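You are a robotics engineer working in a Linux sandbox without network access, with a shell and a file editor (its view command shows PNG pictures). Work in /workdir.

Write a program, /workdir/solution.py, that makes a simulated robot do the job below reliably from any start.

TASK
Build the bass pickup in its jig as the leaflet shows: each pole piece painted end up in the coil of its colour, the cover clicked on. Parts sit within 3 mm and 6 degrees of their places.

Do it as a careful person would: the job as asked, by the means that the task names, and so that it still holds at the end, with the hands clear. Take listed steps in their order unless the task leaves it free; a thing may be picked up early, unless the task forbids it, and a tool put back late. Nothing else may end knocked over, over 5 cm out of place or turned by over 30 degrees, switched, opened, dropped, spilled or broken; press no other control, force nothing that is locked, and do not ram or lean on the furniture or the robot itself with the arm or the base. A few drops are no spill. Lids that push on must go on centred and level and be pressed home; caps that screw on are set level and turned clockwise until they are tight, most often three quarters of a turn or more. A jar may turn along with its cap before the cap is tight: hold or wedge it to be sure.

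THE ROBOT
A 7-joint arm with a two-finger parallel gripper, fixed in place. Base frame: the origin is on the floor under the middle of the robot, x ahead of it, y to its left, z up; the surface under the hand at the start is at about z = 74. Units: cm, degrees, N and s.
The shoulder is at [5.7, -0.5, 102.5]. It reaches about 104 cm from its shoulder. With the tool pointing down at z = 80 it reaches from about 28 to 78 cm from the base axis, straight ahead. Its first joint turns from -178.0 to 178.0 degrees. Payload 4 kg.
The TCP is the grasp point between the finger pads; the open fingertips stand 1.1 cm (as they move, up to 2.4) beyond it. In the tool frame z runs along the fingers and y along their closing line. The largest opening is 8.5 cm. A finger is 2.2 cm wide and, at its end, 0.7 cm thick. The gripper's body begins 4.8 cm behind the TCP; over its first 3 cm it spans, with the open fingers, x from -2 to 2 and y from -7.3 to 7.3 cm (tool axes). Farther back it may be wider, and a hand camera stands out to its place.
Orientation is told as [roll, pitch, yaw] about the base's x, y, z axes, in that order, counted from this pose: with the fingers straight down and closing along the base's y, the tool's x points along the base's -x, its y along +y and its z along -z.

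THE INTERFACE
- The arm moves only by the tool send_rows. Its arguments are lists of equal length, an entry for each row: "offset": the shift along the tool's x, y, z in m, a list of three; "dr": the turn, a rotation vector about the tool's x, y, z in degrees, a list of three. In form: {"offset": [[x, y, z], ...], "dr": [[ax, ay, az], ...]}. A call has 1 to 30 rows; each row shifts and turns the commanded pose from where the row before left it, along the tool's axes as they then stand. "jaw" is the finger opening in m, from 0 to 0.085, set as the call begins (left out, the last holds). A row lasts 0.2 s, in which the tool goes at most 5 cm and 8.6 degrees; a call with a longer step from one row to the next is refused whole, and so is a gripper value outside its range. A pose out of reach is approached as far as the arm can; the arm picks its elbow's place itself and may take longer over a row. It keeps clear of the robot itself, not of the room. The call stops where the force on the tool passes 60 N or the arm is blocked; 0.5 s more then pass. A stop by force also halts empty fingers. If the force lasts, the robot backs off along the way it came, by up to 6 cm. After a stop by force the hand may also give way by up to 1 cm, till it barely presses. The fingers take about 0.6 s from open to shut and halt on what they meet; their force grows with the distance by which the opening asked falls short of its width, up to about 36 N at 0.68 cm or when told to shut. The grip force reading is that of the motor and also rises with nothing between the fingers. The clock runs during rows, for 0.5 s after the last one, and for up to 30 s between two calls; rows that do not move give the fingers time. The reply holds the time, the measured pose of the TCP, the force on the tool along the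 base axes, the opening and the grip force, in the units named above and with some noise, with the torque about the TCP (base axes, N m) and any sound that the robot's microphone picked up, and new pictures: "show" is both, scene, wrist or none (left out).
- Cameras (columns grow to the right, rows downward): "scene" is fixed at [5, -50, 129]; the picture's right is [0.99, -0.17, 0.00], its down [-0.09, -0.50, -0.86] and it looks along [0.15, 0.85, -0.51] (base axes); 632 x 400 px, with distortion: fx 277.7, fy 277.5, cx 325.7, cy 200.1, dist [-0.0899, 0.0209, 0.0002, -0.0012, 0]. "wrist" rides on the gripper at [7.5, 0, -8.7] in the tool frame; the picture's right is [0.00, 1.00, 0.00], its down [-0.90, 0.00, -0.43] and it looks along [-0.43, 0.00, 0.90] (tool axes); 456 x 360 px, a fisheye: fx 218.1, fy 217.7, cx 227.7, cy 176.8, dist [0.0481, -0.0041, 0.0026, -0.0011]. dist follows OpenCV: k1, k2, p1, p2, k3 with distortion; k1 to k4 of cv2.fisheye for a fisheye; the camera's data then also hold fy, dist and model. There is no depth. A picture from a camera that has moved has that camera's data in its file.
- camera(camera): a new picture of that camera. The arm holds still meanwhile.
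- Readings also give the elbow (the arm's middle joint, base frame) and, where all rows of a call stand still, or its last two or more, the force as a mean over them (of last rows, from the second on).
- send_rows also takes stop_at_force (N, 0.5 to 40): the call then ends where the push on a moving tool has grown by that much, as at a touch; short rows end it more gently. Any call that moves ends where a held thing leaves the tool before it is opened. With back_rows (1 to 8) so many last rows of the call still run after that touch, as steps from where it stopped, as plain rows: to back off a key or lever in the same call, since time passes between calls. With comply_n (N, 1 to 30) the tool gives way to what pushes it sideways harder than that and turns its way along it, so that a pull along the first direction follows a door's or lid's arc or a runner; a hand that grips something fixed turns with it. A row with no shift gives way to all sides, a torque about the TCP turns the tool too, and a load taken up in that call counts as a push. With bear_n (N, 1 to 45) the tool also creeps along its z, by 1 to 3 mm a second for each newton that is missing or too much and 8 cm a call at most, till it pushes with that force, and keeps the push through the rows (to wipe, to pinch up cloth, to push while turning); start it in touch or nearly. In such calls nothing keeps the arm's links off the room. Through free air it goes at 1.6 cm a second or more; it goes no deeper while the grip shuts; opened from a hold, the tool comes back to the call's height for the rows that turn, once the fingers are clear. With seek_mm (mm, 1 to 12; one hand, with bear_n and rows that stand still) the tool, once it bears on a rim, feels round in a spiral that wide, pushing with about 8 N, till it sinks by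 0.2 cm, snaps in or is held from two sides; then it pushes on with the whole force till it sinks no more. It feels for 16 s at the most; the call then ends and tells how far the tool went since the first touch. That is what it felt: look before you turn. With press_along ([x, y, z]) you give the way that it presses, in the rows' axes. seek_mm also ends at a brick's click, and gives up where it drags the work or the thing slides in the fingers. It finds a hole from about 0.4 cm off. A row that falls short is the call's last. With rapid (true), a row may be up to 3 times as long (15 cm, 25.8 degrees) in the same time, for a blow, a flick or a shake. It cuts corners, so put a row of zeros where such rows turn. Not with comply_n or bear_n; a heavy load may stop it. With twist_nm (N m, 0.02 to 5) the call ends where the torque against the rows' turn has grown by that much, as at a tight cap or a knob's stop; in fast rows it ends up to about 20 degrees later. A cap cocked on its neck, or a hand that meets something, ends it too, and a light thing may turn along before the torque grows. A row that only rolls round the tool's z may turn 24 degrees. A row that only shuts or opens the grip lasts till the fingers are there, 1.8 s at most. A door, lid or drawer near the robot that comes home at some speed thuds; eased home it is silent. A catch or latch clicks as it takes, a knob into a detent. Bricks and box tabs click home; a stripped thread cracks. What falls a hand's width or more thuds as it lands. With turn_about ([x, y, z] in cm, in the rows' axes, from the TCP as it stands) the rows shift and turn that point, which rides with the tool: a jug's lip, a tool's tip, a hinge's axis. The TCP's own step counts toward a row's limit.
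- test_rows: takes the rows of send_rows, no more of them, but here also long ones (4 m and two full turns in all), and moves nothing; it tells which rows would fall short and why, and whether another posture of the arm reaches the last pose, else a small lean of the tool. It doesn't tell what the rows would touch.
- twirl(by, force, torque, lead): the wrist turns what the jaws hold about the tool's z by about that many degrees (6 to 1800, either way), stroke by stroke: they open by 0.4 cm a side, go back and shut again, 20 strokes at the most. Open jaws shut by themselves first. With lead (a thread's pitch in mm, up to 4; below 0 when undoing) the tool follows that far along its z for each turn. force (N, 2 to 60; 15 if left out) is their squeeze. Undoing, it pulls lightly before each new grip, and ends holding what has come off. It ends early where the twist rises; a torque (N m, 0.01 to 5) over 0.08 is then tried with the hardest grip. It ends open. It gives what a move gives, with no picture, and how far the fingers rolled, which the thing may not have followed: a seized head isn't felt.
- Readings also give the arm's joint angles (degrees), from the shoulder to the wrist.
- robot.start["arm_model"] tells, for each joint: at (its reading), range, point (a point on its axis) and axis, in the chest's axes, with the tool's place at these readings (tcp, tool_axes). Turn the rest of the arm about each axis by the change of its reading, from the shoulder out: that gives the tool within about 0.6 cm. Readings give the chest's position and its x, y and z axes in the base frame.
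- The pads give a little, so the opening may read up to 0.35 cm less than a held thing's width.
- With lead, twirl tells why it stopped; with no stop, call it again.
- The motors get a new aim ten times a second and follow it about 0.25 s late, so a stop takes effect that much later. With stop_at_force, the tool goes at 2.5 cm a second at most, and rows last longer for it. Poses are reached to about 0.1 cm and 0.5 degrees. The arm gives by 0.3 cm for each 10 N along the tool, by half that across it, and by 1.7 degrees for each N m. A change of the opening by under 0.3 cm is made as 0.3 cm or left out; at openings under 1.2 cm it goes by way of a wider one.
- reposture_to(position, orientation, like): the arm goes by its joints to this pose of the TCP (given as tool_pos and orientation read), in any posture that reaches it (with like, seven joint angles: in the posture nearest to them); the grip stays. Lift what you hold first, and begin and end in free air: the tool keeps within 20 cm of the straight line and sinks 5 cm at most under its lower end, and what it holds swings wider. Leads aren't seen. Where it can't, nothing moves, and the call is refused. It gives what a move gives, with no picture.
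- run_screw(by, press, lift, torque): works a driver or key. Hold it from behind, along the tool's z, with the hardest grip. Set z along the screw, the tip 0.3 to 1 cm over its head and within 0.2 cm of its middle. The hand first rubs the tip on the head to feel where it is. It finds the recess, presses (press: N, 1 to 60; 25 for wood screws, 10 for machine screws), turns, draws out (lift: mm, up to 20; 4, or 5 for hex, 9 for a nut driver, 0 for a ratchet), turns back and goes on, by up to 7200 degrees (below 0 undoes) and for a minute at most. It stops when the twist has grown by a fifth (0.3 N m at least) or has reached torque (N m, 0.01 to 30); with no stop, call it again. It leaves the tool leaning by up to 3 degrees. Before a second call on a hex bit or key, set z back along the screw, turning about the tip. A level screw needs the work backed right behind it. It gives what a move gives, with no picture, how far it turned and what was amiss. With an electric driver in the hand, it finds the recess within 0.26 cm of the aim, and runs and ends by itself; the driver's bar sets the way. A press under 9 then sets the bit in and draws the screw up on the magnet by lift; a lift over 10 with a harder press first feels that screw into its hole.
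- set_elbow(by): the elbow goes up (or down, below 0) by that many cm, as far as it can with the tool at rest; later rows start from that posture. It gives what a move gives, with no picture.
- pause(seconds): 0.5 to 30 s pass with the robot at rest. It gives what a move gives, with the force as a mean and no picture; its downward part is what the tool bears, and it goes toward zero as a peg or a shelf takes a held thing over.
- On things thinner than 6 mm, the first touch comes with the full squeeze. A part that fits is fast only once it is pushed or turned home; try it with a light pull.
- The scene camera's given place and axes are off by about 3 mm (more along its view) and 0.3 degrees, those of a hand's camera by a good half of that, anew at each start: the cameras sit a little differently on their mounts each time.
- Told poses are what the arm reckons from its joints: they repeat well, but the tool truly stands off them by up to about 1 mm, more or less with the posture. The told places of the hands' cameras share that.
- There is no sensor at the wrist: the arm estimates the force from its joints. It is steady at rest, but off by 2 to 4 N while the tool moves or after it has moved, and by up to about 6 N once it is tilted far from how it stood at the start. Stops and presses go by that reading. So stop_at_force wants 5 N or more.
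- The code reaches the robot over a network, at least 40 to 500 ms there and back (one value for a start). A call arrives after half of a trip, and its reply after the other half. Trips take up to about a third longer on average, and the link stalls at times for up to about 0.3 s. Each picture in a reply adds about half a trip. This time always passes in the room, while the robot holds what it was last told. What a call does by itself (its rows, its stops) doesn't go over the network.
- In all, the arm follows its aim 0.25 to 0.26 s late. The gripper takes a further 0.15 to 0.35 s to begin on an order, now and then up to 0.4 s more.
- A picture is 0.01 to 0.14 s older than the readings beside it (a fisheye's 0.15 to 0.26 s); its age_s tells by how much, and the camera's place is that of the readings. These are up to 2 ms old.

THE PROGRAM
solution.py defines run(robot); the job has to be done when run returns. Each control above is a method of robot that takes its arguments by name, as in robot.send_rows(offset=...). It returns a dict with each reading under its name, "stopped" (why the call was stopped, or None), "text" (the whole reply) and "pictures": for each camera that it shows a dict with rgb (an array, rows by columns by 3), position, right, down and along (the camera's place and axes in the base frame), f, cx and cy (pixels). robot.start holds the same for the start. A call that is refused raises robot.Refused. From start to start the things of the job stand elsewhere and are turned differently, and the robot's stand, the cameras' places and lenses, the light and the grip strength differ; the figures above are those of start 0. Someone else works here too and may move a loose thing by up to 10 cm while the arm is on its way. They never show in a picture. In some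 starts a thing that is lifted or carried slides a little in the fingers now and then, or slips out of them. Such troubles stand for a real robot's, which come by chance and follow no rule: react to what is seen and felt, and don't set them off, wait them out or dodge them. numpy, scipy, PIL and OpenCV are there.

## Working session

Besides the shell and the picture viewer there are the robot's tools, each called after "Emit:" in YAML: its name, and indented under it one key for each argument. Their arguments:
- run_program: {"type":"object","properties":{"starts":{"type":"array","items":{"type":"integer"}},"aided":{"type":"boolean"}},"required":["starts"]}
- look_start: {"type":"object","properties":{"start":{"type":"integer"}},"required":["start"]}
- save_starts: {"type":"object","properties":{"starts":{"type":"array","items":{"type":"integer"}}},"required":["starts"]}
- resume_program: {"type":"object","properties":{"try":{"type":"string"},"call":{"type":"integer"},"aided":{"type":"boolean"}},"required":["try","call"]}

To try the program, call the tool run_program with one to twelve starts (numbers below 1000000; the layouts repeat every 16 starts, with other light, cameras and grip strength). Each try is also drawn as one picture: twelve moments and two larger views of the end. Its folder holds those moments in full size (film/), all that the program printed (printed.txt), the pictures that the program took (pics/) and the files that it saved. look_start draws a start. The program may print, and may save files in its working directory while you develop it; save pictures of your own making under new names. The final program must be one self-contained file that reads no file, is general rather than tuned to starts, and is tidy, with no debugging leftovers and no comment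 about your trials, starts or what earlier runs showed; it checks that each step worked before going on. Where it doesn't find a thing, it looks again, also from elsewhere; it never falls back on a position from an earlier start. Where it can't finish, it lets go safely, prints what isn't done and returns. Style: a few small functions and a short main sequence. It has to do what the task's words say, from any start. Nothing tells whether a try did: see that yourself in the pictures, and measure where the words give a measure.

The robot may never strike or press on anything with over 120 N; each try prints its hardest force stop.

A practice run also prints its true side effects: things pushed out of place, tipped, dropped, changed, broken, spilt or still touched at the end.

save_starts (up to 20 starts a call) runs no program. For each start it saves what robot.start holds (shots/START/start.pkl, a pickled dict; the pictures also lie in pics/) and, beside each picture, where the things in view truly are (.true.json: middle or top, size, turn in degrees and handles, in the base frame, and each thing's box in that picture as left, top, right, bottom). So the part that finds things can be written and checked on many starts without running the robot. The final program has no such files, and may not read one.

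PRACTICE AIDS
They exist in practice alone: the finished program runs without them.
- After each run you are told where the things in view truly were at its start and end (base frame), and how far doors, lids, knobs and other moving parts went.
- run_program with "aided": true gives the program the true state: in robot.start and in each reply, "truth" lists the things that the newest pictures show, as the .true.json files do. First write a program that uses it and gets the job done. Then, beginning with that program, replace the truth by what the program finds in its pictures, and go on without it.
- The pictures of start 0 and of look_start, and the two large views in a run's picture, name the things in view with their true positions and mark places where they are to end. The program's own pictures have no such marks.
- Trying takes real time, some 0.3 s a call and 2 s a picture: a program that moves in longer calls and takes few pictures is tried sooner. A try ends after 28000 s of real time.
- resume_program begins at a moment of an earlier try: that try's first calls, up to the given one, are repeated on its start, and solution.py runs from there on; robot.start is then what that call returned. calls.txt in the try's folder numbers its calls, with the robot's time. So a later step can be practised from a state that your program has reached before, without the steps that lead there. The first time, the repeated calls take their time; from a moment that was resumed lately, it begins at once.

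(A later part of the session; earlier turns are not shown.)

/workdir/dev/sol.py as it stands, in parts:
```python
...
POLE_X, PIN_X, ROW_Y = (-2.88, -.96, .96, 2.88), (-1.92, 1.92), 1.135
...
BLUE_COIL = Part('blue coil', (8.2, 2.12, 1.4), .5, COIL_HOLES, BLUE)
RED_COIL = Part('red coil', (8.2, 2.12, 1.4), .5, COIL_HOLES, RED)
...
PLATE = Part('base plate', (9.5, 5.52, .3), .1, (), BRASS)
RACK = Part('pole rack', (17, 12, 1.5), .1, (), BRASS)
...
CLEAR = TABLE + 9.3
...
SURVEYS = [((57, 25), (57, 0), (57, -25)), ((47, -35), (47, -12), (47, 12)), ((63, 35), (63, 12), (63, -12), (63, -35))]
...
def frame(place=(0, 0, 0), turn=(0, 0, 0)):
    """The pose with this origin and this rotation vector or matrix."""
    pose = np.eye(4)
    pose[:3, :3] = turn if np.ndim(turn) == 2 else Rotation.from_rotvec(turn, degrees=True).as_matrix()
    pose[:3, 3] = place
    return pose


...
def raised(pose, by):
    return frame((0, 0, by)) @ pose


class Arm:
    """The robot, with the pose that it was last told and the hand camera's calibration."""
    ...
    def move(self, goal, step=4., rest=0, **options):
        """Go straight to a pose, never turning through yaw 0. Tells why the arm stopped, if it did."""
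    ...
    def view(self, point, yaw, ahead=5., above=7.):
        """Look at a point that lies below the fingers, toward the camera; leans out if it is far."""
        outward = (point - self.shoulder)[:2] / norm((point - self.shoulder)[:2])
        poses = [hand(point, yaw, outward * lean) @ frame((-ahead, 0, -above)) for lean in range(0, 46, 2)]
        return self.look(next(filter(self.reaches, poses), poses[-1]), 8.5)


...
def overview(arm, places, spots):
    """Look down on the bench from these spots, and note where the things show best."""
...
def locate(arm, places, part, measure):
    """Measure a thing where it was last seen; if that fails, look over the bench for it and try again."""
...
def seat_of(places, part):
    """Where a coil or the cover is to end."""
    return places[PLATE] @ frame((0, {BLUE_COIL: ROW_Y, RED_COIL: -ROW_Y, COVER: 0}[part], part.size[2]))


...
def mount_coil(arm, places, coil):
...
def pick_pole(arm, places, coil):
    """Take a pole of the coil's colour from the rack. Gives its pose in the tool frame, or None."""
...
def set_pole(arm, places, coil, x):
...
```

View /tmp/m1.png

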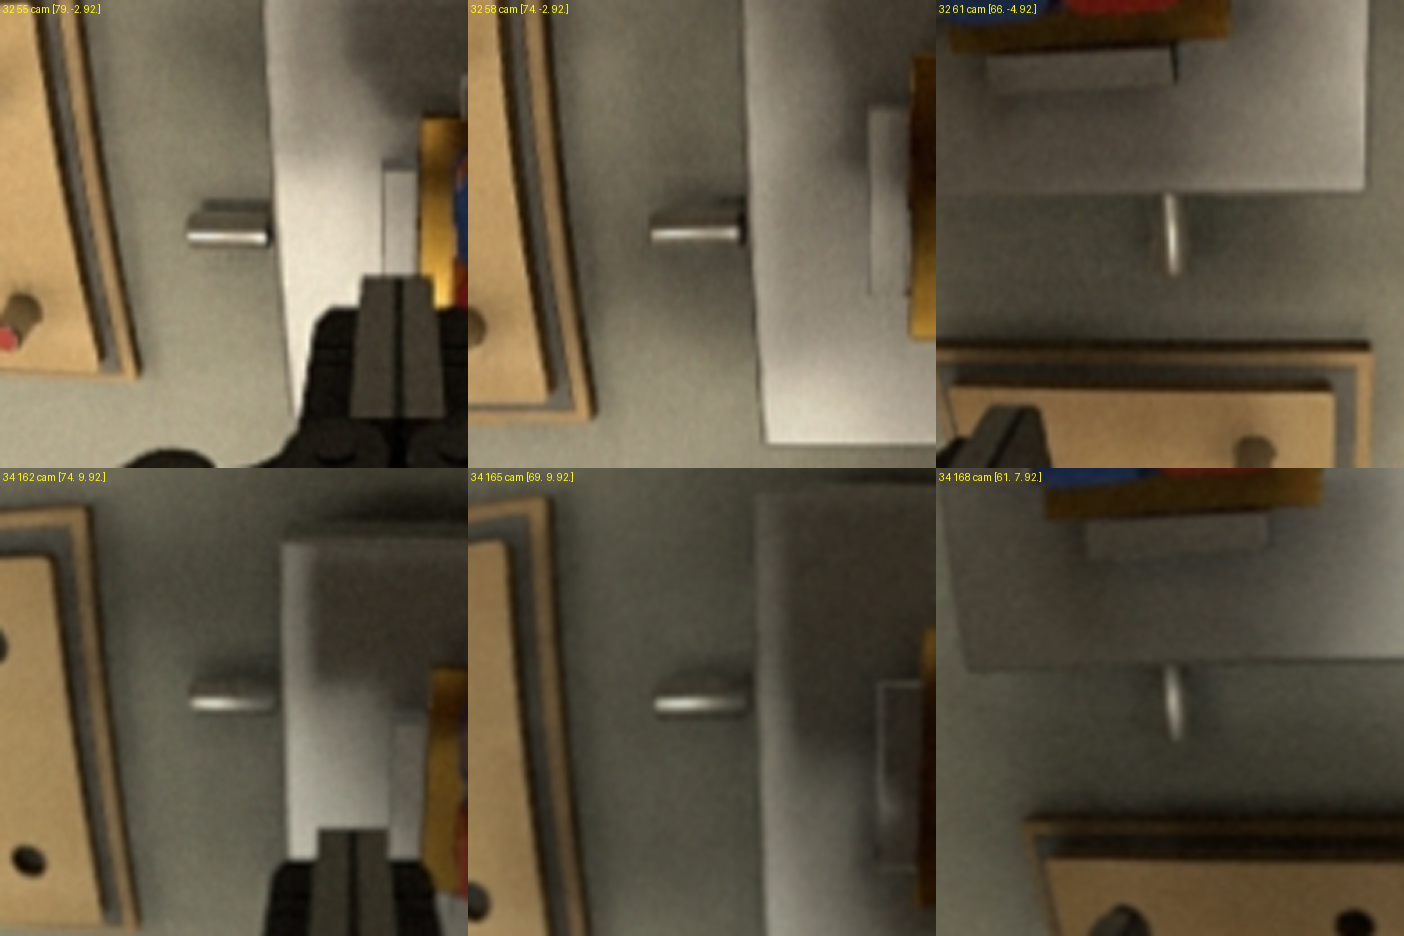

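```bash
cd /workdir; cat > dev/drops.py <<'E'


def run(robot):
    arm, places = Arm(robot), {}
    rng = np.random.default_rng(int(abs(robot.start['joint angles'][6]) * 10))
    overview(arm, places, SURVEYS[0])
    locate(arm, places, RACK, measure_rack)
    locate(arm, places, PLATE, measure_plate)
    for coil in (BLUE_COIL, RED_COIL):
        mount_coil(arm, places, coil)
    pickle.dump((arm.white, arm.mount, {p.name: T for p, T in places.items()}), open('state.pkl', 'wb'))
    for k, (coil, x) in enumerate(product((BLUE_COIL, RED_COIL), POLE_X)):
        try:
            if k in (0, 1):
                set_pole(arm, places, coil, x)
                continue
            held = pick_pole(arm, places, coil)
            if held is None:
                continue
            seat = seat_of(places, coil) @ frame((x, 0, .7))
            goal = raised(frame(seat[:3, 3]), 2.7) @ inv(held)
            arm.move(raised(arm.aim, CLEAR - arm.aim[2, 3]))
            f = rng.uniform(0.1, .95)
            arm.move(frame(f * (goal - arm.aim)[:3, 3]) @ arm.aim)
            at = arm.aim[:3, 3].copy(); at[2] = 75.5
            arm.move(goal, jaw=.03)
            for dx, dy in ((0, 0), (6, 0), (0, 6), (-6, 0), (0, -6)):
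                drop_view(arm, at + (dx, dy, 0))
        except Unfinished as e:
            print(e)
def drop_view(arm, p):
    arm.view(p, 180, 7.5, 8)
import pickle
E
cat dev/sol.py dev/drops.py dev/trace.py > solution.py; python3 dev/ev.py 36 20 100 | grep -v "look<view\|look<pick\|look<carry.*[^P] " | cut -c1-190 | head -70
```

```text
20 close_on<pick_loose<mo P 54.08 -19.33 77.82 | 10.3 5.6 -175.8 F 1 0 0 w 2.11 t 61.8  
      pick_loose blue coil -> (0.02 0.07 1.85 yaw -0.1 tilt 0.2)
21 carry_in<mount_coil  53.78 -19.01 80.25 | 10.3 5.6 -175.8 F 1 0 0 w 2.11 t 63.5   [blue coil (54.1, -19.4, 77.7) -175 t12]
      fit blue coil -> (67.07 -7.15 80.68 yaw -90.5 tilt 1.5) 0.95
25 insert<carry_in<mount_  67.02 -6.9 81.41 | -1.1 -1.0 89.6 F 0 0 0 w 2.11 t 71.7   [blue coil (67.1, -6.9, 78.8) 90 t1]
26 insert<carry_in<mount_  67.01 -6.86 81.17 | -1.1 -1.0 89.6 F 0 1 0 w 2.11 t 75.0 row 11: the force on the tool changed by as   [blue coil (67.1, -6.9, 78.6) 90 t1]
27 insert<carry_in<mount_  67.03 -7.0 80.16 | -1.0 -0.4 89.7 F 0 1 0 w 2.11 t 79.0 row 3: it sank and bears again, or is held f  [blue coil (67.1, -7.0, 77.6) 90 t1]
28 insert<carry_in<mount_  67.03 -6.99 80.75 | -1.0 -0.4 89.7 F 1 1 -1 w 2.11 t 80.6   [blue coil (67.1, -7.0, 78.2) 90 t1]
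      insert  -> True
29 jaws<let_go<mount_coil  67.03 -6.99 80.76 | -1.0 -0.3 89.7 F 1 1 0 w 3.04 t 82.7   [blue coil (67.1, -7.0, 77.6) 90 t0]
30 let_go<mount_coil  67.05 -7.09 82.83 | -1.0 -0.3 89.6 F 1 0 -1 w 3.04 t 84.3  
      fit blue coil -> (67.03 -7.13 78.39 yaw -90.9 tilt 0.1) 1.00
      inspect blue coil -> True
      fit red coil -> (58.68 -30.05 76.32 yaw 124.2 tilt 0.6) 0.99
      fit red coil -> (58.66 -30.09 76.21 yaw 124.1 tilt 0.1) 0.98
      plan_grip red coil -> (58.66 -30.09 77.99 yaw -55.9 tilt 0.1) 3.32
      fit red coil -> (58.35 -30.02 76.23 yaw 128.1 tilt 0.4) 0.10
      pick_loose red coil -> None
      fit red coil -> (63.88 -26.88 76.24 yaw 114.1 tilt 1.5) 0.62
      fit red coil -> (63.87 -26.88 76.19 yaw 114.1 tilt 2.1) 0.62
      plan_grip red coil -> (63.81 -26.91 77.96 yaw -65.9 tilt 2.1) 3.32
      fit red coil -> (63.85 -26.80 76.23 yaw 114.2 tilt 2.0) 0.63
45 close_on<pick_loose<mo  63.85 -26.81 78.0 | -2.3 -0.1 113.9 F -1 0 1 w 3.32 t 118.0  
46 jaws<close_on<pick_loo  63.86 -26.82 78.07 | -1.8 0.1 113.8 F -1 1 1 w 2.11 t 120.2   [red coil (64.7, -28.5, 75.5) 114 t0]
47 close_on<pick_loose<mo P 63.86 -26.81 78.07 | -1.8 0.1 113.9 F -1 1 1 w 2.11 t 121.4  
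      pick_loose red coil -> (-0.02 0.06 1.84 yaw 179.7 tilt 0.2)
48 carry_in<mount_coil  63.75 -26.86 80.48 | -1.8 0.1 113.8 F 0 1 -1 w 2.11 t 123.2   [red coil (64.6, -28.6, 77.9) 114 t0]
      fit red coil -> (64.93 -7.18 80.76 yaw 89.6 tilt 3.1) 0.50
52 insert<carry_in<mount_  64.96 -6.86 81.4 | 3.3 0.1 89.2 F 0 0 0 w 2.11 t 130.2   [red coil (64.8, -8.8, 78.8) 90 t5]
53 insert<carry_in<mount_  64.95 -6.91 81.15 | 3.3 0.2 89.1 F 0 0 1 w 2.11 t 133.3 row 11: the force on the tool changed by as   [red coil (64.8, -8.8, 78.6) 90 t5]
54 insert<carry_in<mount_  64.64 -6.23 80.74 | 2.0 0.0 90.0 F 7 -3 2 w 2.11 t 150.9   [red coil (64.6, -8.1, 78.2) 90 t4] [blue coil (67.1, -7.1, 77.6) 90 t0]
      insert  -> True
55 jaws<let_go<mount_coil  64.65 -6.26 80.74 | 2.0 0.0 90.0 F -2 0 0 w 3.04 t 153.5   [red coil (64.6, -8.1, 77.8) 89 t3]
56 let_go<mount_coil  64.17 -5.75 82.4 | 3.0 -0.5 90.0 F -1 0 -1 w 3.04 t 155.1  
      fit red coil -> (64.51 -8.14 78.54 yaw -91.3 tilt 4.2) 1.00
      inspect red coil -> False
      fit red coil -> (64.55 -8.20 78.60 yaw 88.7 tilt 4.4) 1.00
      fit red coil -> (64.55 -8.18 78.55 yaw 88.8 tilt 4.2) 0.99
      plan_grip red coil -> (64.03 -10.27 80.40 yaw -90.6 tilt 12.1) 3.32
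      fit red coil -> (64.59 -8.18 78.60 yaw 88.6 tilt 3.3) 0.93
63 close_on<pick_loose<mo  64.04 -10.31 80.41 | -11.2 -2.0 89.2 F 1 0 0 w 3.32 t 175.9  
64 jaws<close_on<pick_loo  64.03 -10.3 80.41 | -11.2 -2.1 89.2 F 1 1 0 w 2.2 t 178.2   [red coil (64.5, -8.1, 77.8) 88 t3]
65 close_on<pick_loose<mo P 64.03 -10.3 80.41 | -11.2 -2.1 89.2 F 1 1 0 w 2.2 t 179.3  
      pick_loose red coil -> (-2.06 -0.15 1.95 yaw 179.6 tilt 10.9)
66 carry_in<mount_coil  63.43 -10.37 82.84 | -11.3 -2.0 89.2 F 0 0 -1 w 2.2 t 181.1   [red coil (64.0, -8.2, 80.2) 88 t3]
      fit red coil -> (64.57 -7.24 80.78 yaw 88.7 tilt 2.5) 0.95
70 insert<carry_in<mount_  64.37 -8.95 81.18 | -11.9 -6.0 91.1 F -2 1 0 w 2.17 t 186.9   [red coil (64.8, -6.6, 78.7) 90 t1]
71 insert<carry_in<mount_  64.43 -9.0 81.09 | -11.9 -6.1 91.1 F -2 1 1 w 2.17 t 189.2 row 6: the force on the tool changed by as m  [red coil (64.9, -6.6, 78.6) 90 t1]
72 insert<carry_in<mount_  64.32 -8.59 80.43 | -12.1 -5.8 91.1 F 1 -1 0 w 2.17 t 196.2 row 3: it sank and bears again, or is held f  [red coil (64.8, -6.2, 78.0) 90 t1] [blue coil (67.2, -7.
      insert  -> True
73 jaws<let_go<mount_coil  64.32 -8.58 80.42 | -12.1 -5.9 91.1 F 0 0 0 w 3.07 t 198.4   [red coil (64.8, -6.3, 77.8) 90 t3]
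74 let_go<mount_coil  64.36 -8.55 82.41 | -12.1 -5.9 91.1 F -1 0 0 w 3.07 t 200.0  
      fit red coil -> (64.70 -6.39 78.58 yaw -90.5 tilt 3.7) 0.99
      inspect red coil -> False
      fit red coil -> (64.78 -6.40 78.55 yaw 89.4 tilt 2.5) 1.00
      fit red coil -> (64.78 -6.41 78.51 yaw 89.5 tilt 2.9) 0.99
      plan_grip red coil -> (64.32 -4.47 80.30 yaw -90.5 tilt 12.0) 3.32
      fit red coil -> (64.76 -6.38 78.60 yaw 89.5 tilt 3.2) 0.97
81 close_on<pick_loose<mo  64.31 -4.47 80.37 | -12.2 -2.6 89.4 F 0 1 1 w 3.35 t 220.2  
82 jaws<close_on<pick_loo  64.31 -4.48 80.41 | -12.2 -2.6 89.4 F 0 1 1 w 2.2 t 222.6  
83 close_on<pick_loose<mo P 64.31 -4.48 80.41 | -12.2 -2.6 89.4 F 0 1 1 w 2.2 t 223.8  
      pick_loose red coil -> (1.98 -0.09 1.79 yaw 179.9 tilt 10.2)
84 carry_in<mount_coil  63.8 -4.63 82.81 | -12.2 -2.6 89.3 F 0 0 0 w 2.2 t 225.6   [red coil (64.2, -6.4, 80.2) 90 t3]
      fit red coil -> (64.76 -7.05 80.66 yaw 89.7 tilt 1.4) 0.91
88 insert<carry_in<mount_  64.4 -5.05 81.36 | -11.5 -0.9 89.9 F 1 0 0 w 2.2 t 231.2   [red coil (64.8, -6.9, 78.8) 91 t1]
89 insert<carry_in<mount_  64.46 -5.06 80.71 | -11.5 -0.9 89.9 F -1 0 1 w 2.2 t 234.8   [red coil (64.9, -6.9, 78.2) 91 t1] [blue coil (67.2, -7.0, 77.6) 91 t0]
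      insert  -> True
90 jaws<let_go<mount_coil  64.46 -5.06 80.71 | -11.5 -0.9 89.9 F -1 0 1 w 3.13 t 236.9   [red coil (64.9, -7.0, 77.6) 90 t0]
91 let_go<mount_coil  64.43 -4.97 82.69 | -11.6 -0.9 89.9 F -1 0 0 w 3.13 t 238.5  
      fit red coil -> (64.77 -6.99 78.30 yaw -90.0 tilt 2.0) 1.00
```

Emit:
run_program:
  starts: [39,40,43,44,46]
  aided: true

```text
start 39: the program ran to its end; ended at 282 s after 161 calls; force stops 0; side effects: none; picture: runs/015_start39/film.png
truly, at the start (base frame, cm): red pickup coil middle [53.5, -31.5, 75.5], turned -94.0 degrees; red tipped pole piece middle [58.0, 15.0, 75.8], turned -90.0 degrees; red tipped pole piece middle [58.0, 3.0, 75.8], turned -90.0 degrees; red tipped pole piece middle [64.0, 11.0, 75.8], turned -90.0 degrees; red tipped pole piece middle [64.0, 7.0, 75.8], turned -90.0 degrees; blue pickup coil middle [59.5, -32.5, 75.5], turned -86.0 degrees; blue tipped pole piece middle [58.0, 11.0, 75.8], turned -90.0 degrees; blue tipped pole piece middle [58.0, 7.0, 75.8], turned -90.0 degrees; blue tipped pole piece middle [64.0, 15.0, 75.8], turned -90.0 degrees; blue tipped pole piece middle [64.0, 3.0, 75.8], turned -90.0 degrees; pickup cover middle [67.0, -32.0, 75.6], turned -95.0 degrees; coil board middle [61.0, -32.0, 74.4], turned -90.0 degrees; pickup base plate middle [61.0, -12.0, 77.2], turned -90.0 degrees; pickup jig middle [61.0, -12.0, 75.6], turned -90.0 degrees
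truly, at the end (base frame, cm): red pickup coil middle [59.9, -12.0, 77.6], turned -90.0 degrees; red tipped pole piece middle [53.3, -1.1, 74.5], turned -180.0 degrees; red tipped pole piece middle [59.5, -6.8, 77.8], turned 176.0 degrees; red tipped pole piece middle [58.0, -0.4, 74.5], turned 123.0 degrees; red tipped pole piece middle [60.7, -2.8, 74.5], turned -84.0 degrees; blue pickup coil middle [62.2, -12.0, 77.6], turned -90.0 degrees; blue tipped pole piece middle [62.2, -11.0, 77.9], turned -91.0 degrees; blue tipped pole piece middle [62.2, -9.1, 77.9], turned -90.0 degrees; blue tipped pole piece middle [62.3, -15.4, 78.8], turned -176.0 degrees; blue tipped pole piece middle [69.2, -4.8, 74.5], turned 136.0 degrees; pickup cover middle [67.0, -32.0, 75.6], turned -95.0 degrees; pickup base plate middle [61.0, -12.0, 77.2], turned -90.0 degrees; pickup jig middle [61.0, -12.0, 75.6], turned -90.0 degrees; pole rack middle [60.9, 9.0, 74.7], turned -90.0 degrees; coil board middle [61.0, -32.0, 74.4], turned -90.0 degrees; pickup leaflet middle [84.8, -19.6, 87.3], turned -87.0 degrees
seeks 0 sounds [] [] cpu 5

start 40: the program ran to its end; ended at 289 s after 161 calls; force stops 0; side effects: none; picture: runs/015_start40/film.png
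truly, at the start (base frame, cm): red pickup coil middle [58.5, -16.5, 75.5], turned -94.0 degrees; blue pickup coil middle [64.5, -17.5, 75.5], turned -86.0 degrees; pickup cover middle [73.8, -15.3, 75.6], turned -83.0 degrees; pickup base plate middle [66.0, 3.0, 77.2], turned -90.0 degrees; coil board middle [66.0, -17.0, 74.4], turned -90.0 degrees; pickup jig middle [66.0, 3.0, 75.6], turned -90.0 degrees
truly, at the end (base frame, cm): red pickup coil middle [64.8, 3.0, 77.6], turned -90.0 degrees; red tipped pole piece middle [64.7, 8.2, 78.3], turned -90.0 degrees; red tipped pole piece middle [64.8, 3.5, 78.8], turned -46.0 degrees; red tipped pole piece middle [66.7, 3.0, 78.8], turned -141.0 degrees; red tipped pole piece middle [65.1, 0.8, 78.8], turned -1.0 degrees; blue pickup coil middle [67.1, 3.1, 77.6], turned -90.0 degrees; blue tipped pole piece middle [67.1, 4.0, 77.9], turned -91.0 degrees; blue tipped pole piece middle [67.2, 5.9, 77.9], turned -89.0 degrees; blue tipped pole piece middle [69.7, 9.1, 77.1], turned -75.0 degrees; blue tipped pole piece middle [67.5, 4.9, 79.3], turned -90.0 degrees; pickup cover middle [73.8, -15.3, 75.6], turned -83.0 degrees; pickup base plate middle [66.0, 3.0, 77.2], turned -90.0 degrees; pickup jig middle [66.0, 3.0, 75.6], turned -90.0 degrees; coil board middle [66.0, -17.0, 74.4], turned -90.0 degrees; pole rack middle [65.9, 24.0, 74.7], turned -90.0 degrees; pickup leaflet middle [91.2, 1.1, 87.3], turned -89.0 degrees
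seeks 0 sounds [] [] cpu 5

start 43: the program ran to its end; ended at 277 s after 160 calls; force stops 0; side effects: none; picture: runs/015_start43/film.png
truly, at the start (base frame, cm): red pickup coil middle [53.5, -26.5, 75.5], turned -94.0 degrees; blue pickup coil middle [58.3, -20.5, 75.5], turned -101.0 degrees; pickup cover middle [66.6, -22.4, 75.6], turned -123.0 degrees; coil board middle [61.0, -27.0, 74.4], turned -90.0 degrees; pickup base plate middle [61.0, -7.0, 77.2], turned -90.0 degrees; pickup jig middle [61.0, -7.0, 75.6], turned -90.0 degrees
truly, at the end (base frame, cm): red pickup coil middle [59.9, -7.0, 77.6], turned -90.0 degrees; red tipped pole piece middle [51.7, -4.6, 74.5], turned 70.0 degrees; red tipped pole piece middle [60.3, -5.1, 78.8], turned 179.0 degrees; red tipped pole piece middle [63.9, 16.3, 75.8], turned -93.0 degrees; red tipped pole piece middle [61.4, -2.4, 78.3], turned -106.0 degrees; blue pickup coil middle [62.2, -7.0, 77.6], turned -90.0 degrees; blue tipped pole piece middle [62.2, -6.0, 77.9], turned -100.0 degrees; blue tipped pole piece middle [62.2, -4.1, 77.9], turned -100.0 degrees; blue tipped pole piece middle [63.2, 7.6, 76.5], turned -107.0 degrees; blue tipped pole piece middle [61.5, -7.3, 78.8], turned -152.0 degrees; pickup cover middle [66.6, -22.4, 75.6], turned -123.0 degrees; pickup base plate middle [61.0, -7.0, 77.2], turned -90.0 degrees; pickup jig middle [61.0, -7.0, 75.6], turned -90.0 degrees; pole rack middle [60.8, 14.5, 74.7], turned -93.0 degrees; coil board middle [61.0, -27.0, 74.4], turned -90.0 degrees; pickup leaflet middle [84.4, -15.0, 87.3], turned -89.0 degrees
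seeks 0 sounds [] [] cpu 5

start 44: the program ran to its end; ended at 338 s after 159 calls; force stops 0; side effects: none; picture: runs/015_start44/film.png
truly, at the start (base frame, cm): red pickup coil middle [63.5, -26.5, 75.5], turned -94.0 degrees; blue pickup coil middle [69.5, -27.5, 75.5], turned -86.0 degrees; pickup cover middle [79.8, -25.2, 75.6], turned 95.0 degrees; pole rack middle [71.0, 14.0, 74.7], turned -90.0 degrees; pickup base plate middle [71.0, -7.0, 77.2], turned -90.0 degrees; pickup jig middle [71.0, -7.0, 75.6], turned -90.0 degrees
truly, at the end (base frame, cm): red pickup coil middle [69.8, -7.0, 77.6], turned -89.0 degrees; red tipped pole piece middle [70.8, 0.3, 77.1], turned -173.0 degrees; red tipped pole piece middle [69.3, -0.4, 77.6], turned -87.0 degrees; red tipped pole piece middle [71.9, -5.2, 78.8], turned -83.0 degrees; red tipped pole piece middle [72.0, 1.5, 75.0], turned -78.0 degrees; blue pickup coil middle [72.2, -7.1, 77.6], turned -90.0 degrees; blue tipped pole piece middle [72.2, -4.2, 77.9], turned -91.0 degrees; blue tipped pole piece middle [72.1, -6.1, 78.0], turned -89.0 degrees; blue tipped pole piece middle [72.2, -9.9, 77.9], turned -75.0 degrees; blue tipped pole piece middle [73.9, 8.0, 75.8], turned -89.0 degrees; pickup cover middle [79.8, -25.2, 75.6], turned 95.0 degrees; pole rack middle [70.8, 14.0, 74.7], turned -89.0 degrees; pickup base plate middle [71.0, -7.0, 77.2], turned -90.0 degrees; pickup jig middle [71.0, -7.0, 75.6], turned -90.0 degrees; t-shirt middle [69.8, 40.5, 75.1], its own corners (two of the hem, then the upper outer ends) [[85.5, 45.0, 74.9], [85.5, 35.8, 75.0], [75.3, 30.5, 75.0], [75.3, 50.6, 75.0]], the middle of its top edge [88.1, 40.5, 74.2], 29% lying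 open; pickup leaflet middle [96.0, -9.5, 87.3], turned -90.0 degrees
seeks 0 sounds [] [] cpu 6

start 46: the program ran to its end; ended at 292 s after 163 calls; force stops 0; side effects: none; picture: runs/015_start46/film.png
truly, at the start (base frame, cm): red pickup coil middle [52.9, -26.8, 75.5], turned -91.0 degrees; red tipped pole piece middle [58.0, 20.0, 75.8], turned -90.0 degrees; red tipped pole piece middle [58.0, 8.0, 75.8], turned -90.0 degrees; red tipped pole piece middle [64.0, 16.0, 75.8], turned -90.0 degrees; red tipped pole piece middle [64.0, 12.0, 75.8], turned -90.0 degrees; blue pickup coil middle [59.2, -21.2, 75.5], turned 98.0 degrees; blue tipped pole piece middle [58.0, 16.0, 75.8], turned -90.0 degrees; blue tipped pole piece middle [58.0, 12.0, 75.8], turned -90.0 degrees; blue tipped pole piece middle [64.0, 20.0, 75.8], turned -90.0 degrees; blue tipped pole piece middle [64.0, 8.0, 75.8], turned -90.0 degrees; pickup cover middle [66.8, -29.0, 75.6], turned 1.0 degrees; coil board middle [60.4, -26.9, 74.4], turned -87.0 degrees; pickup base plate middle [61.0, -7.0, 77.2], turned -90.0 degrees; pickup jig middle [61.0, -7.0, 75.6], turned -90.0 degrees
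truly, at the end (base frame, cm): red pickup coil middle [59.8, -7.0, 77.6], turned -90.0 degrees; red tipped pole piece middle [58.6, 3.0, 74.5], turned 23.0 degrees; red tipped pole piece middle [59.8, -5.6, 78.8], turned 86.0 degrees; red tipped pole piece middle [61.1, 2.7, 74.5], turned 167.0 degrees; red tipped pole piece middle [59.8, 4.3, 74.5], turned 178.0 degrees; blue pickup coil middle [62.1, -7.0, 77.6], turned 90.0 degrees; blue tipped pole piece middle [62.0, -6.0, 77.9], turned -90.0 degrees; blue tipped pole piece middle [62.0, -4.1, 77.9], turned -90.0 degrees; blue tipped pole piece middle [74.2, -9.2, 74.5], turned 0.0 degrees; blue tipped pole piece middle [62.7, -2.3, 78.4], turned -84.0 degrees; pickup cover middle [66.8, -29.0, 75.6], turned 1.0 degrees; pickup base plate middle [61.0, -7.0, 77.2], turned -90.0 degrees; pickup jig middle [61.0, -7.0, 75.6], turned -90.0 degrees; pole rack middle [60.9, 14.0, 74.7], turned -90.0 degrees; coil board middle [60.4, -26.9, 74.4], turned -87.0 degrees; pickup leaflet middle [84.8, -16.8, 87.3], turned -87.0 degrees
seeks 1 sounds [] [] cpu 5
```

```bash
cd /workdir; ls; ls dev runs; wc -l dev/sol.py; sed -n 1,330p dev/sol.py
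```

```text
dev
mk
pics
runs
shots
solution.py
start0
dev:
allshow.py
base.py
core.py
drops.py
ed.py
ev.py
mont.py
p1.py
p2.py
showlog.py
sol.py
t1.py
t2.py
t3.py
trace.py
vis.py

runs:
002_start1
003_start7
004_start7
005_start7
006_start7
007_start7
008_start16
008_start17
008_start18
008_start19
008_start20
008_start21
008_start22
008_start23
009_start24
009_start25
009_start26
009_start27
009_start28
009_start29
009_start30
009_start31
010_start18
011_start18
012_start7
013_start7
014_start32
014_start33
014_start34
014_start35
014_start36
014_start37
015_start39
015_start40
015_start43
015_start44
015_start46
605 dev/sol.py
"""Build a bass pickup in its jig: two coils, eight pole pieces, the cover.

Lengths are in cm and angles in degrees. A pose is a 4 x 4 matrix. A part's frame lies in the
middle of its top face, with x along the part and z up.
"""
from collections import namedtuple
from itertools import product

import cv2
import numpy as np
from numpy.linalg import inv, norm
from scipy.ndimage import gaussian_filter1d, map_coordinates
from scipy.optimize import least_squares
from scipy.spatial.transform import Rotation

# tone: weights of red, green and blue under which the top face is brighter than what adjoins it.
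Part = namedtuple('Part', 'name size corner holes tone', defaults=((), None))
RED, BLUE, BRIGHT, BRASS = (1, -1.5, .5), (0, -1, 1), (.5, .5, 0), (.5, .5, -1)
POLE_X, PIN_X, ROW_Y = (-2.88, -.96, .96, 2.88), (-1.92, 1.92), 1.135
POLE_WIDTH, POLE_LENGTH = 1., 2.1
COIL_HOLES = (*((x, 0, .465) for x in POLE_X), *((x, 0, .175) for x in PIN_X))
BLUE_COIL = Part('blue coil', (8.2, 2.12, 1.4), .5, COIL_HOLES, BLUE)
RED_COIL = Part('red coil', (8.2, 2.12, 1.4), .5, COIL_HOLES, RED)
COVER = Part('cover', (9.1, 5.1, 1.7), .4, tuple(product(POLE_X, (-ROW_Y, ROW_Y), [.52])), BRIGHT)
PLATE = Part('base plate', (9.5, 5.52, .3), .1, (), BRASS)
RACK = Part('pole rack', (17, 12, 1.5), .1, (), BRASS)
JIG = ((Part('jig', (16, 11), 0), -.3), (Part('jig walls', (11.2, 7.2), 0), .4))  # with their heights over the plate
GRIP_DEPTH = {BLUE_COIL: .65, RED_COIL: .65, COVER: .9}

TABLE = 74.
HEIGHTS = {PLATE: 2.9, RACK: 1.3, BLUE_COIL: 2.1, RED_COIL: 2.1, COVER: 2.4}  # of the top faces over the table
RACK_TOP = TABLE + 2.9
CLEAR = TABLE + 9.3
HOVER = 2.5
SURVEYS = [((57, 25), (57, 0), (57, -25)), ((47, -35), (47, -12), (47, 12)), ((63, 35), (63, 12), (63, -12), (63, -35))]
TRIES = 5
TOOL_DOWN = np.diag([-1., 1., -1.])


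# Geometry

def frame(place=(0, 0, 0), turn=(0, 0, 0)):
    """The pose with this origin and this rotation vector or matrix."""
    pose = np.eye(4)
    pose[:3, :3] = turn if np.ndim(turn) == 2 else Rotation.from_rotvec(turn, degrees=True).as_matrix()
    pose[:3, 3] = place
    return pose


def apply(pose, points):
    return np.asarray(points, float) @ pose[:3, :3].T + pose[:3, 3]


def turn_of(pose):
    return Rotation.from_matrix(pose[:3, :3]).as_rotvec(degrees=True)


def hand(place, yaw, lean=(0, 0)):
    """The tool pointing down, turned by yaw and leaning toward the base's (x, y)."""
    return frame(place, (lean[1], -lean[0], 0)) @ frame(turn=(0, 0, yaw)) @ frame(turn=TOOL_DOWN)


def tool_pose(reply):
    turn = Rotation.from_euler('xyz', reply['orientation'], degrees=True).as_matrix()
    return frame(reply['tool_pos'], turn @ TOOL_DOWN)


def tip_depth(opening):
    """How far the fingertips stand beyond the TCP; the fingers swing on parallel links."""
    return np.sqrt(5.715 ** 2 - (opening / 2 - .6) ** 2) - 3.275


def finger_boxes(opening):
    """The x, y and z spans, in the tool frame, of each finger's pad, backing and linkage."""
    tip, side = tip_depth(opening), opening / 2
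    one = [((-1.1, 1.1), (side, side + .7), (tip - 3.8, tip)),
           ((-.9, .9), (side, side + 1.3), (tip - 3.8, tip - .8)),
           ((-1.6, 1.6), (side, side + 3.3), (-6, tip - 4.1))]
    return [(x, (sign * y[0], sign * y[1]), z) for x, y, z in one for sign in (1, -1)]


def face_depth(part, x, y):
    """How far these points lie inside the outline of the part's top face."""
    a, b = abs(x) - part.size[0] / 2 + part.corner, abs(y) - part.size[1] / 2 + part.corner
    return part.corner - np.hypot(np.maximum(a, 0), np.maximum(b, 0)) - np.minimum(np.maximum(a, b), 0)


def rims(part):
    """Points on the edges of the top face, and the directions in which they leave that face."""
    x, y = np.array(part.size[:2]) / 2
    if part is PLATE:  # the jig's walls mirror the plate everywhere but at its corners
        xs, ys = x - np.linspace(.15, .55, 5), y - np.linspace(.15, .65, 5)
    else:
        xs, ys = np.arange(.15, x - part.corner, .3), np.arange(.1, y - part.corner, .2)
    found = [(a * u, b * y, 0, 0, b, 0) for u, a, b in product(xs, (1, -1), (1, -1))]
    found += [(a * x, b * v, 0, a, 0, 0) for v, a, b in product(ys, (1, -1), (1, -1))]
    for u, v, radius in part.holes:
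        for turn in np.linspace(0, 2 * np.pi, 20 if radius > .3 else 8, endpoint=False):
            found.append((u + radius * np.cos(turn), v + radius * np.sin(turn), 0, -np.cos(turn), -np.sin(turn), 0))
    return np.hsplit(np.array(found), 2)


# Seeing

class Shot:
    """A picture of the hand camera, with the table's colour made a neutral 1."""

    def __init__(self, reply, white, mount):
        self.lens = reply['pictures']['wrist']
        self.rgb = (self.lens['rgb'] / white).astype(np.float32)
        self.told = frame(self.lens['position'], np.column_stack([self.lens[k] for k in ('right', 'down', 'along')]))
        self.camera = self.told @ mount
        self.tool = tool_pose(reply)
        rows, columns = np.indices(self.rgb.shape[:2])
        self.free = np.float32((np.hypot(columns - self.lens['cx'], rows - self.lens['cy']) < 1.05 * self.lens['f'])
                               & (rows < self.lens['cy'] + .57 * self.lens['f']))
        for box in finger_boxes(reply['width']):
            corners = self.project(apply(self.tool, list(product(*box))))
            cv2.fillConvexPoly(self.free, cv2.convexHull(np.int32(corners.round())), 0)

    def project(self, points, camera=None):
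        seen = apply(inv(self.camera if camera is None else camera), points)
        radius = np.hypot(seen[..., 0], seen[..., 1]) + 1e-9
        angle = np.arctan2(radius, seen[..., 2])
        scale = angle * np.polyval([*self.lens['dist'][3::-1], 1], angle ** 2) / radius
        return seen[..., :2] * scale[..., None] * (self.lens['f'], self.lens['fy']) + (self.lens['cx'], self.lens['cy'])

    def sees(self, pixels):
        return map_coordinates(self.free, pixels[..., ::-1].T, order=1).T > .99

    def flatten(self, tone, plane, half, step):
        """A tone as it lies on a plane: values, where they are seen, and their places on the plane."""
        ticks = np.arange(-half, half + step / 2, step)
        places = np.stack(np.broadcast_arrays(ticks[:, None], ticks, 0.), -1)
        pixels = self.project(apply(plane, places))
        values = cv2.remap(self.rgb @ np.float32(tone), np.float32(pixels), None, cv2.INTER_LINEAR)
        return values, self.sees(pixels), places

    def edges(self, tone, points, outward, up, reach):
        """Where the tone falls most steeply near each point: pixels, normals and steepness."""
        pixels = self.project(points)
        along = self.project(points + .01 * np.cross(up, outward)) - pixels
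        normals = along[:, ::-1] * (1, -1) / norm(along, axis=1)[:, None]
        normals *= np.sign(((self.project(points + .01 * outward) - pixels) * normals).sum(1))[:, None]
        steps = np.arange(-reach - 1, reach + 1.1, .25)
        line = pixels[:, None] + steps[:, None] * normals[:, None]
        profile = map_coordinates(self.rgb @ np.float32(tone), line[..., ::-1].T, order=3, mode='nearest').T
        fall = -4 * gaussian_filter1d(profile, 2.5, order=1, mode='nearest')
        peak = 4 + fall[:, 4:-4].argmax(1)
        a, b, c = (fall[np.arange(len(peak)), peak + k] for k in (-1, 0, 1))
        found = pixels + (steps[peak] + np.clip((a - c) / np.minimum(a - 2 * b + c, -1e-9), -2, 2) / 8)[:, None] * normals
        return found, normals, b * (b >= np.maximum(a, c)), self.sees(pixels) & self.sees(found)


def matches(shot, part, plane, reach, yaws=range(0, 180, 5)):
    """How well the part's top face matches the picture at places on a plane, and at which yaw."""
    margin = 0 if part is COVER else .4 + part.size[1] / 8
    step = min(part.size[1] / 10, .4)
    span = round((np.hypot(*part.size[:2]) / 2 + margin) / step)
    tone, seen, places = shot.flatten(part.tone, plane, reach + span * step, step)
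    tone = np.float32(np.maximum(tone, 0) * seen)
    x, y = np.mgrid[-span:span + 1, -span:span + 1] * step
    scores = []
    for yaw in np.radians(yaws):
        u, v = x * np.cos(yaw) + y * np.sin(yaw), y * np.cos(yaw) - x * np.sin(yaw)
        depth = face_depth(part, u, v)
        window = np.float32(depth > -margin)
        window /= window.sum()
        for hx, hy, r in part.holes:
            depth = np.minimum(depth, np.hypot(u - hx, v - hy) - r)
        model = np.clip(depth / step / 2 + .5, 0, 1)
        model -= (model * window).sum()
        model /= np.sqrt((model ** 2 * window).sum())
        match, mean, square = (cv2.matchTemplate(a, np.float32(b), cv2.TM_CCORR)
                               for a, b in ((tone, model * window), (tone, window), (tone ** 2, window)))
        scores.append(match / np.sqrt(np.maximum(square - mean ** 2, 0) + .05 ** 2))
    return np.max(scores, 0), places[span:-span, span:-span], np.array(yaws)[np.argmax(scores, 0)]


def search(shot, part, plane, reach, limit=np.inf, **options):
    """The part's likeliest pose on a plane, short of x = limit, and its score from 0 to 1."""
    scores, places, yaws = matches(shot, part, plane, reach, **options)
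    scores[apply(plane, places)[..., 0] > limit] = 0
    best = np.unravel_index(scores.argmax(), scores.shape)
    return plane @ frame(places[best], (0, 0, yaws[best])), scores[best]


def fit(shots, part, guess, spread):
    """The pose that lays the part's edges on those seen, and the share of them that agree.

    spread tells how far the guess may be off: along and about the part's x, y and z.
    """
    points, outward = rims(part)
    change = np.zeros(6)

    def pose(change):
        return guess @ frame(change[:3] * spread[:3], change[3:] * spread[3:])

    def misses(change):
        placed = apply(pose(change), points)
        return np.concatenate([((shot.project(placed) - found) * normals).sum(1)
                               for shot, (found, normals, _, _) in zip(shots, edges)])

    for reach in (4, 3, 2, 2):
        now = pose(change)
        edges = [shot.edges(part.tone, apply(now, points), outward @ now[:3, :3].T, now[:3, 2], reach) for shot in shots]
        steep, seen = (np.concatenate([edge[k] for edge in edges]) for k in (2, 3))
        weights = seen * np.clip(steep / .04, 0, 1)
        change = least_squares(lambda c: np.r_[weights * np.arctan(misses(c) * 2 / reach) * reach, c], change).x
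    agree = (abs(misses(change)) < .8) & (weights > .3)
    return pose(change), agree.sum() / max(seen.sum(), len(seen) / 2)


def dots(shot, tone, plane, reach):
    """The middles of the painted pole ends that show on a plane."""
    values, seen, places = shot.flatten(tone, plane, reach + .8, .05)
    smooth = cv2.GaussianBlur(values, (0, 0), 2)
    peaks = (smooth == cv2.dilate(smooth, np.ones((25, 25)))) & (smooth > .04)
    radius = np.hypot(*np.mgrid[-16:17, -16:17]) * .05
    found = []
    for row, column in np.argwhere(peaks[16:-16, 16:-16]):
        near = np.s_[row:row + 33, column:column + 33]
        around = smooth[near][(radius > .7) & (radius < .8)]
        peak, ground = smooth[near][16, 16], np.median(around)
        if peak - ground > .08 and around.max() < .6 * peak + .4 * ground and seen[near][radius < .5].all():
            weights = np.clip((values[near] - ground) / (peak - ground) - .4, 0, .3) * (radius < .7)
            if 70 < (weights > 0).sum() < 400:
                found.append(np.tensordot(weights, places[near], 2) / weights.sum())
    return apply(plane, np.reshape(found, (-1, 3)))


# Moving

class Unfinished(Exception):
    """A step of the job could not be done."""


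def yaw_and_lean(tool):
    """The inverse of hand()."""
    axis = tool[:3, 2]
    sideways = max(norm(axis[:2]), 1e-9)
    lean = axis[:2] / sideways * np.degrees(np.arctan2(sideways, -axis[2]))
    return np.r_[-turn_of(inv(hand((0, 0, 0), 0, lean)) @ tool)[2] % 360, lean]


def raised(pose, by):
    return frame((0, 0, by)) @ pose


class Arm:
    """The robot, with the pose that it was last told and the hand camera's calibration."""

    def __init__(self, robot):
        self.robot, self.reply = robot, robot.start
        self.aim = self.pose
        self.yaw = 180 + robot.start['joint angles'][6]
        self.shoulder = np.add(robot.start['chest position'], (6, 0, 0))
        self.white, self.mount, self.heard = None, np.eye(4), ''

    @property
    def pose(self):
        return tool_pose(self.reply)

    @property
    def opening(self):
        return self.reply['width']

    def reaches(self, tool):
        return norm(apply(tool, (0, 0, -30.95)) - self.shoulder) < 72.3

    def move(self, goal, step=4., rest=0, **options):
        """Go straight to a pose, never turning through yaw 0. Tells why the arm stopped, if it did."""
        start, end = (np.r_[pose[:3, 3], yaw_and_lean(pose)] for pose in (self.aim, goal))
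        start[3] += 360 * round((self.yaw - start[3]) / 360)
        way = end - start
        count = int(max(norm(way[:3]) / step, norm(way[3:]) / 7)) + 1
        shares = np.minimum(np.arange(count + rest + 1) / count, 1)
        for first in range(0, count + rest, 30):
            points = start + shares[first:first + 31, None] * way
            poses = [hand(point[:3], point[3], point[4:]) for point in points]
            rows = [inv(a) @ b for a, b in zip(poses, poses[1:])]
            self.reply = self.robot.send_rows(offset=[(row[:3, 3] / 100).tolist() for row in rows],
                                              dr=[turn_of(row).tolist() for row in rows], **options)
            self.aim, self.yaw = poses[-1], points[-1, 3]
            self.heard += str(self.reply.get('heard', ''))
            if self.reply['stopped'] or 'bear_n' in options:
                self.aim = self.pose
                if "row's line" in self.reply['text'] and norm(way[3:]) < .01:
                    along = way[:3] / norm(way[:3])
                    self.aim = frame(start[:3] + along * (along @ (self.pose[:3, 3] - start[:3])), goal[:3, :3])
                self.yaw = yaw_and_lean(self.aim)[0]
                break
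        return self.reply['stopped']

    def travel(self, goal, **options):
        """Go to a pose by way of a height at which the hand and its load clear the work."""
        for pose in (self.aim, goal):
            if pose[2, 3] < CLEAR - .1 and norm((goal - self.aim)[:2, 3]) > .5:
                if self.move(raised(pose, CLEAR - pose[2, 3])):
                    return self.reply['stopped']
        return self.move(goal, **options)

    def jaws(self, opening):
        self.move(self.aim, rest=3, jaw=opening / 100)

    def look(self, goal, opening=None):
        """Go to a pose and take a picture there."""
        self.travel(goal, rest=2, show='wrist', **({'jaw': opening / 100} if opening else {}))
        if 'wrist' not in self.reply['pictures']:
            self.move(self.aim, rest=2, show='wrist')
        drift = inv(self.aim) @ self.pose
        self.aim = self.aim @ frame(.4 * drift[:3, 3], .4 * turn_of(drift))
        if self.white is None:
            self.white = np.median(self.reply['pictures']['wrist']['rgb'][40:300, 60:400], axis=(0, 1))
        return Shot(self.reply, self.white, self.mount)

    def view(self, point, yaw, ahead=5., above=7.):
        """Look at a point that lies below the fingers, toward the camera; leans out if it is far."""
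        outward = (point - self.shoulder)[:2] / norm((point - self.shoulder)[:2])
        poses = [hand(point, yaw, outward * lean) @ frame((-ahead, 0, -above)) for lean in range(0, 46, 2)]
        return self.look(next(filter(self.reaches, poses), poses[-1]), 8.5)


# Finding things

def overview(arm, places, spots):
    """Look down on the bench from these spots, and note where the things show best."""
    shots = [arm.look(hand((*spot, TABLE + 20), 180, (20, 0)), 8.5) for spot in spots]
    for part, height in HEIGHTS.items():
        if part in places and (part is PLATE or is_seated(places, part)):
```

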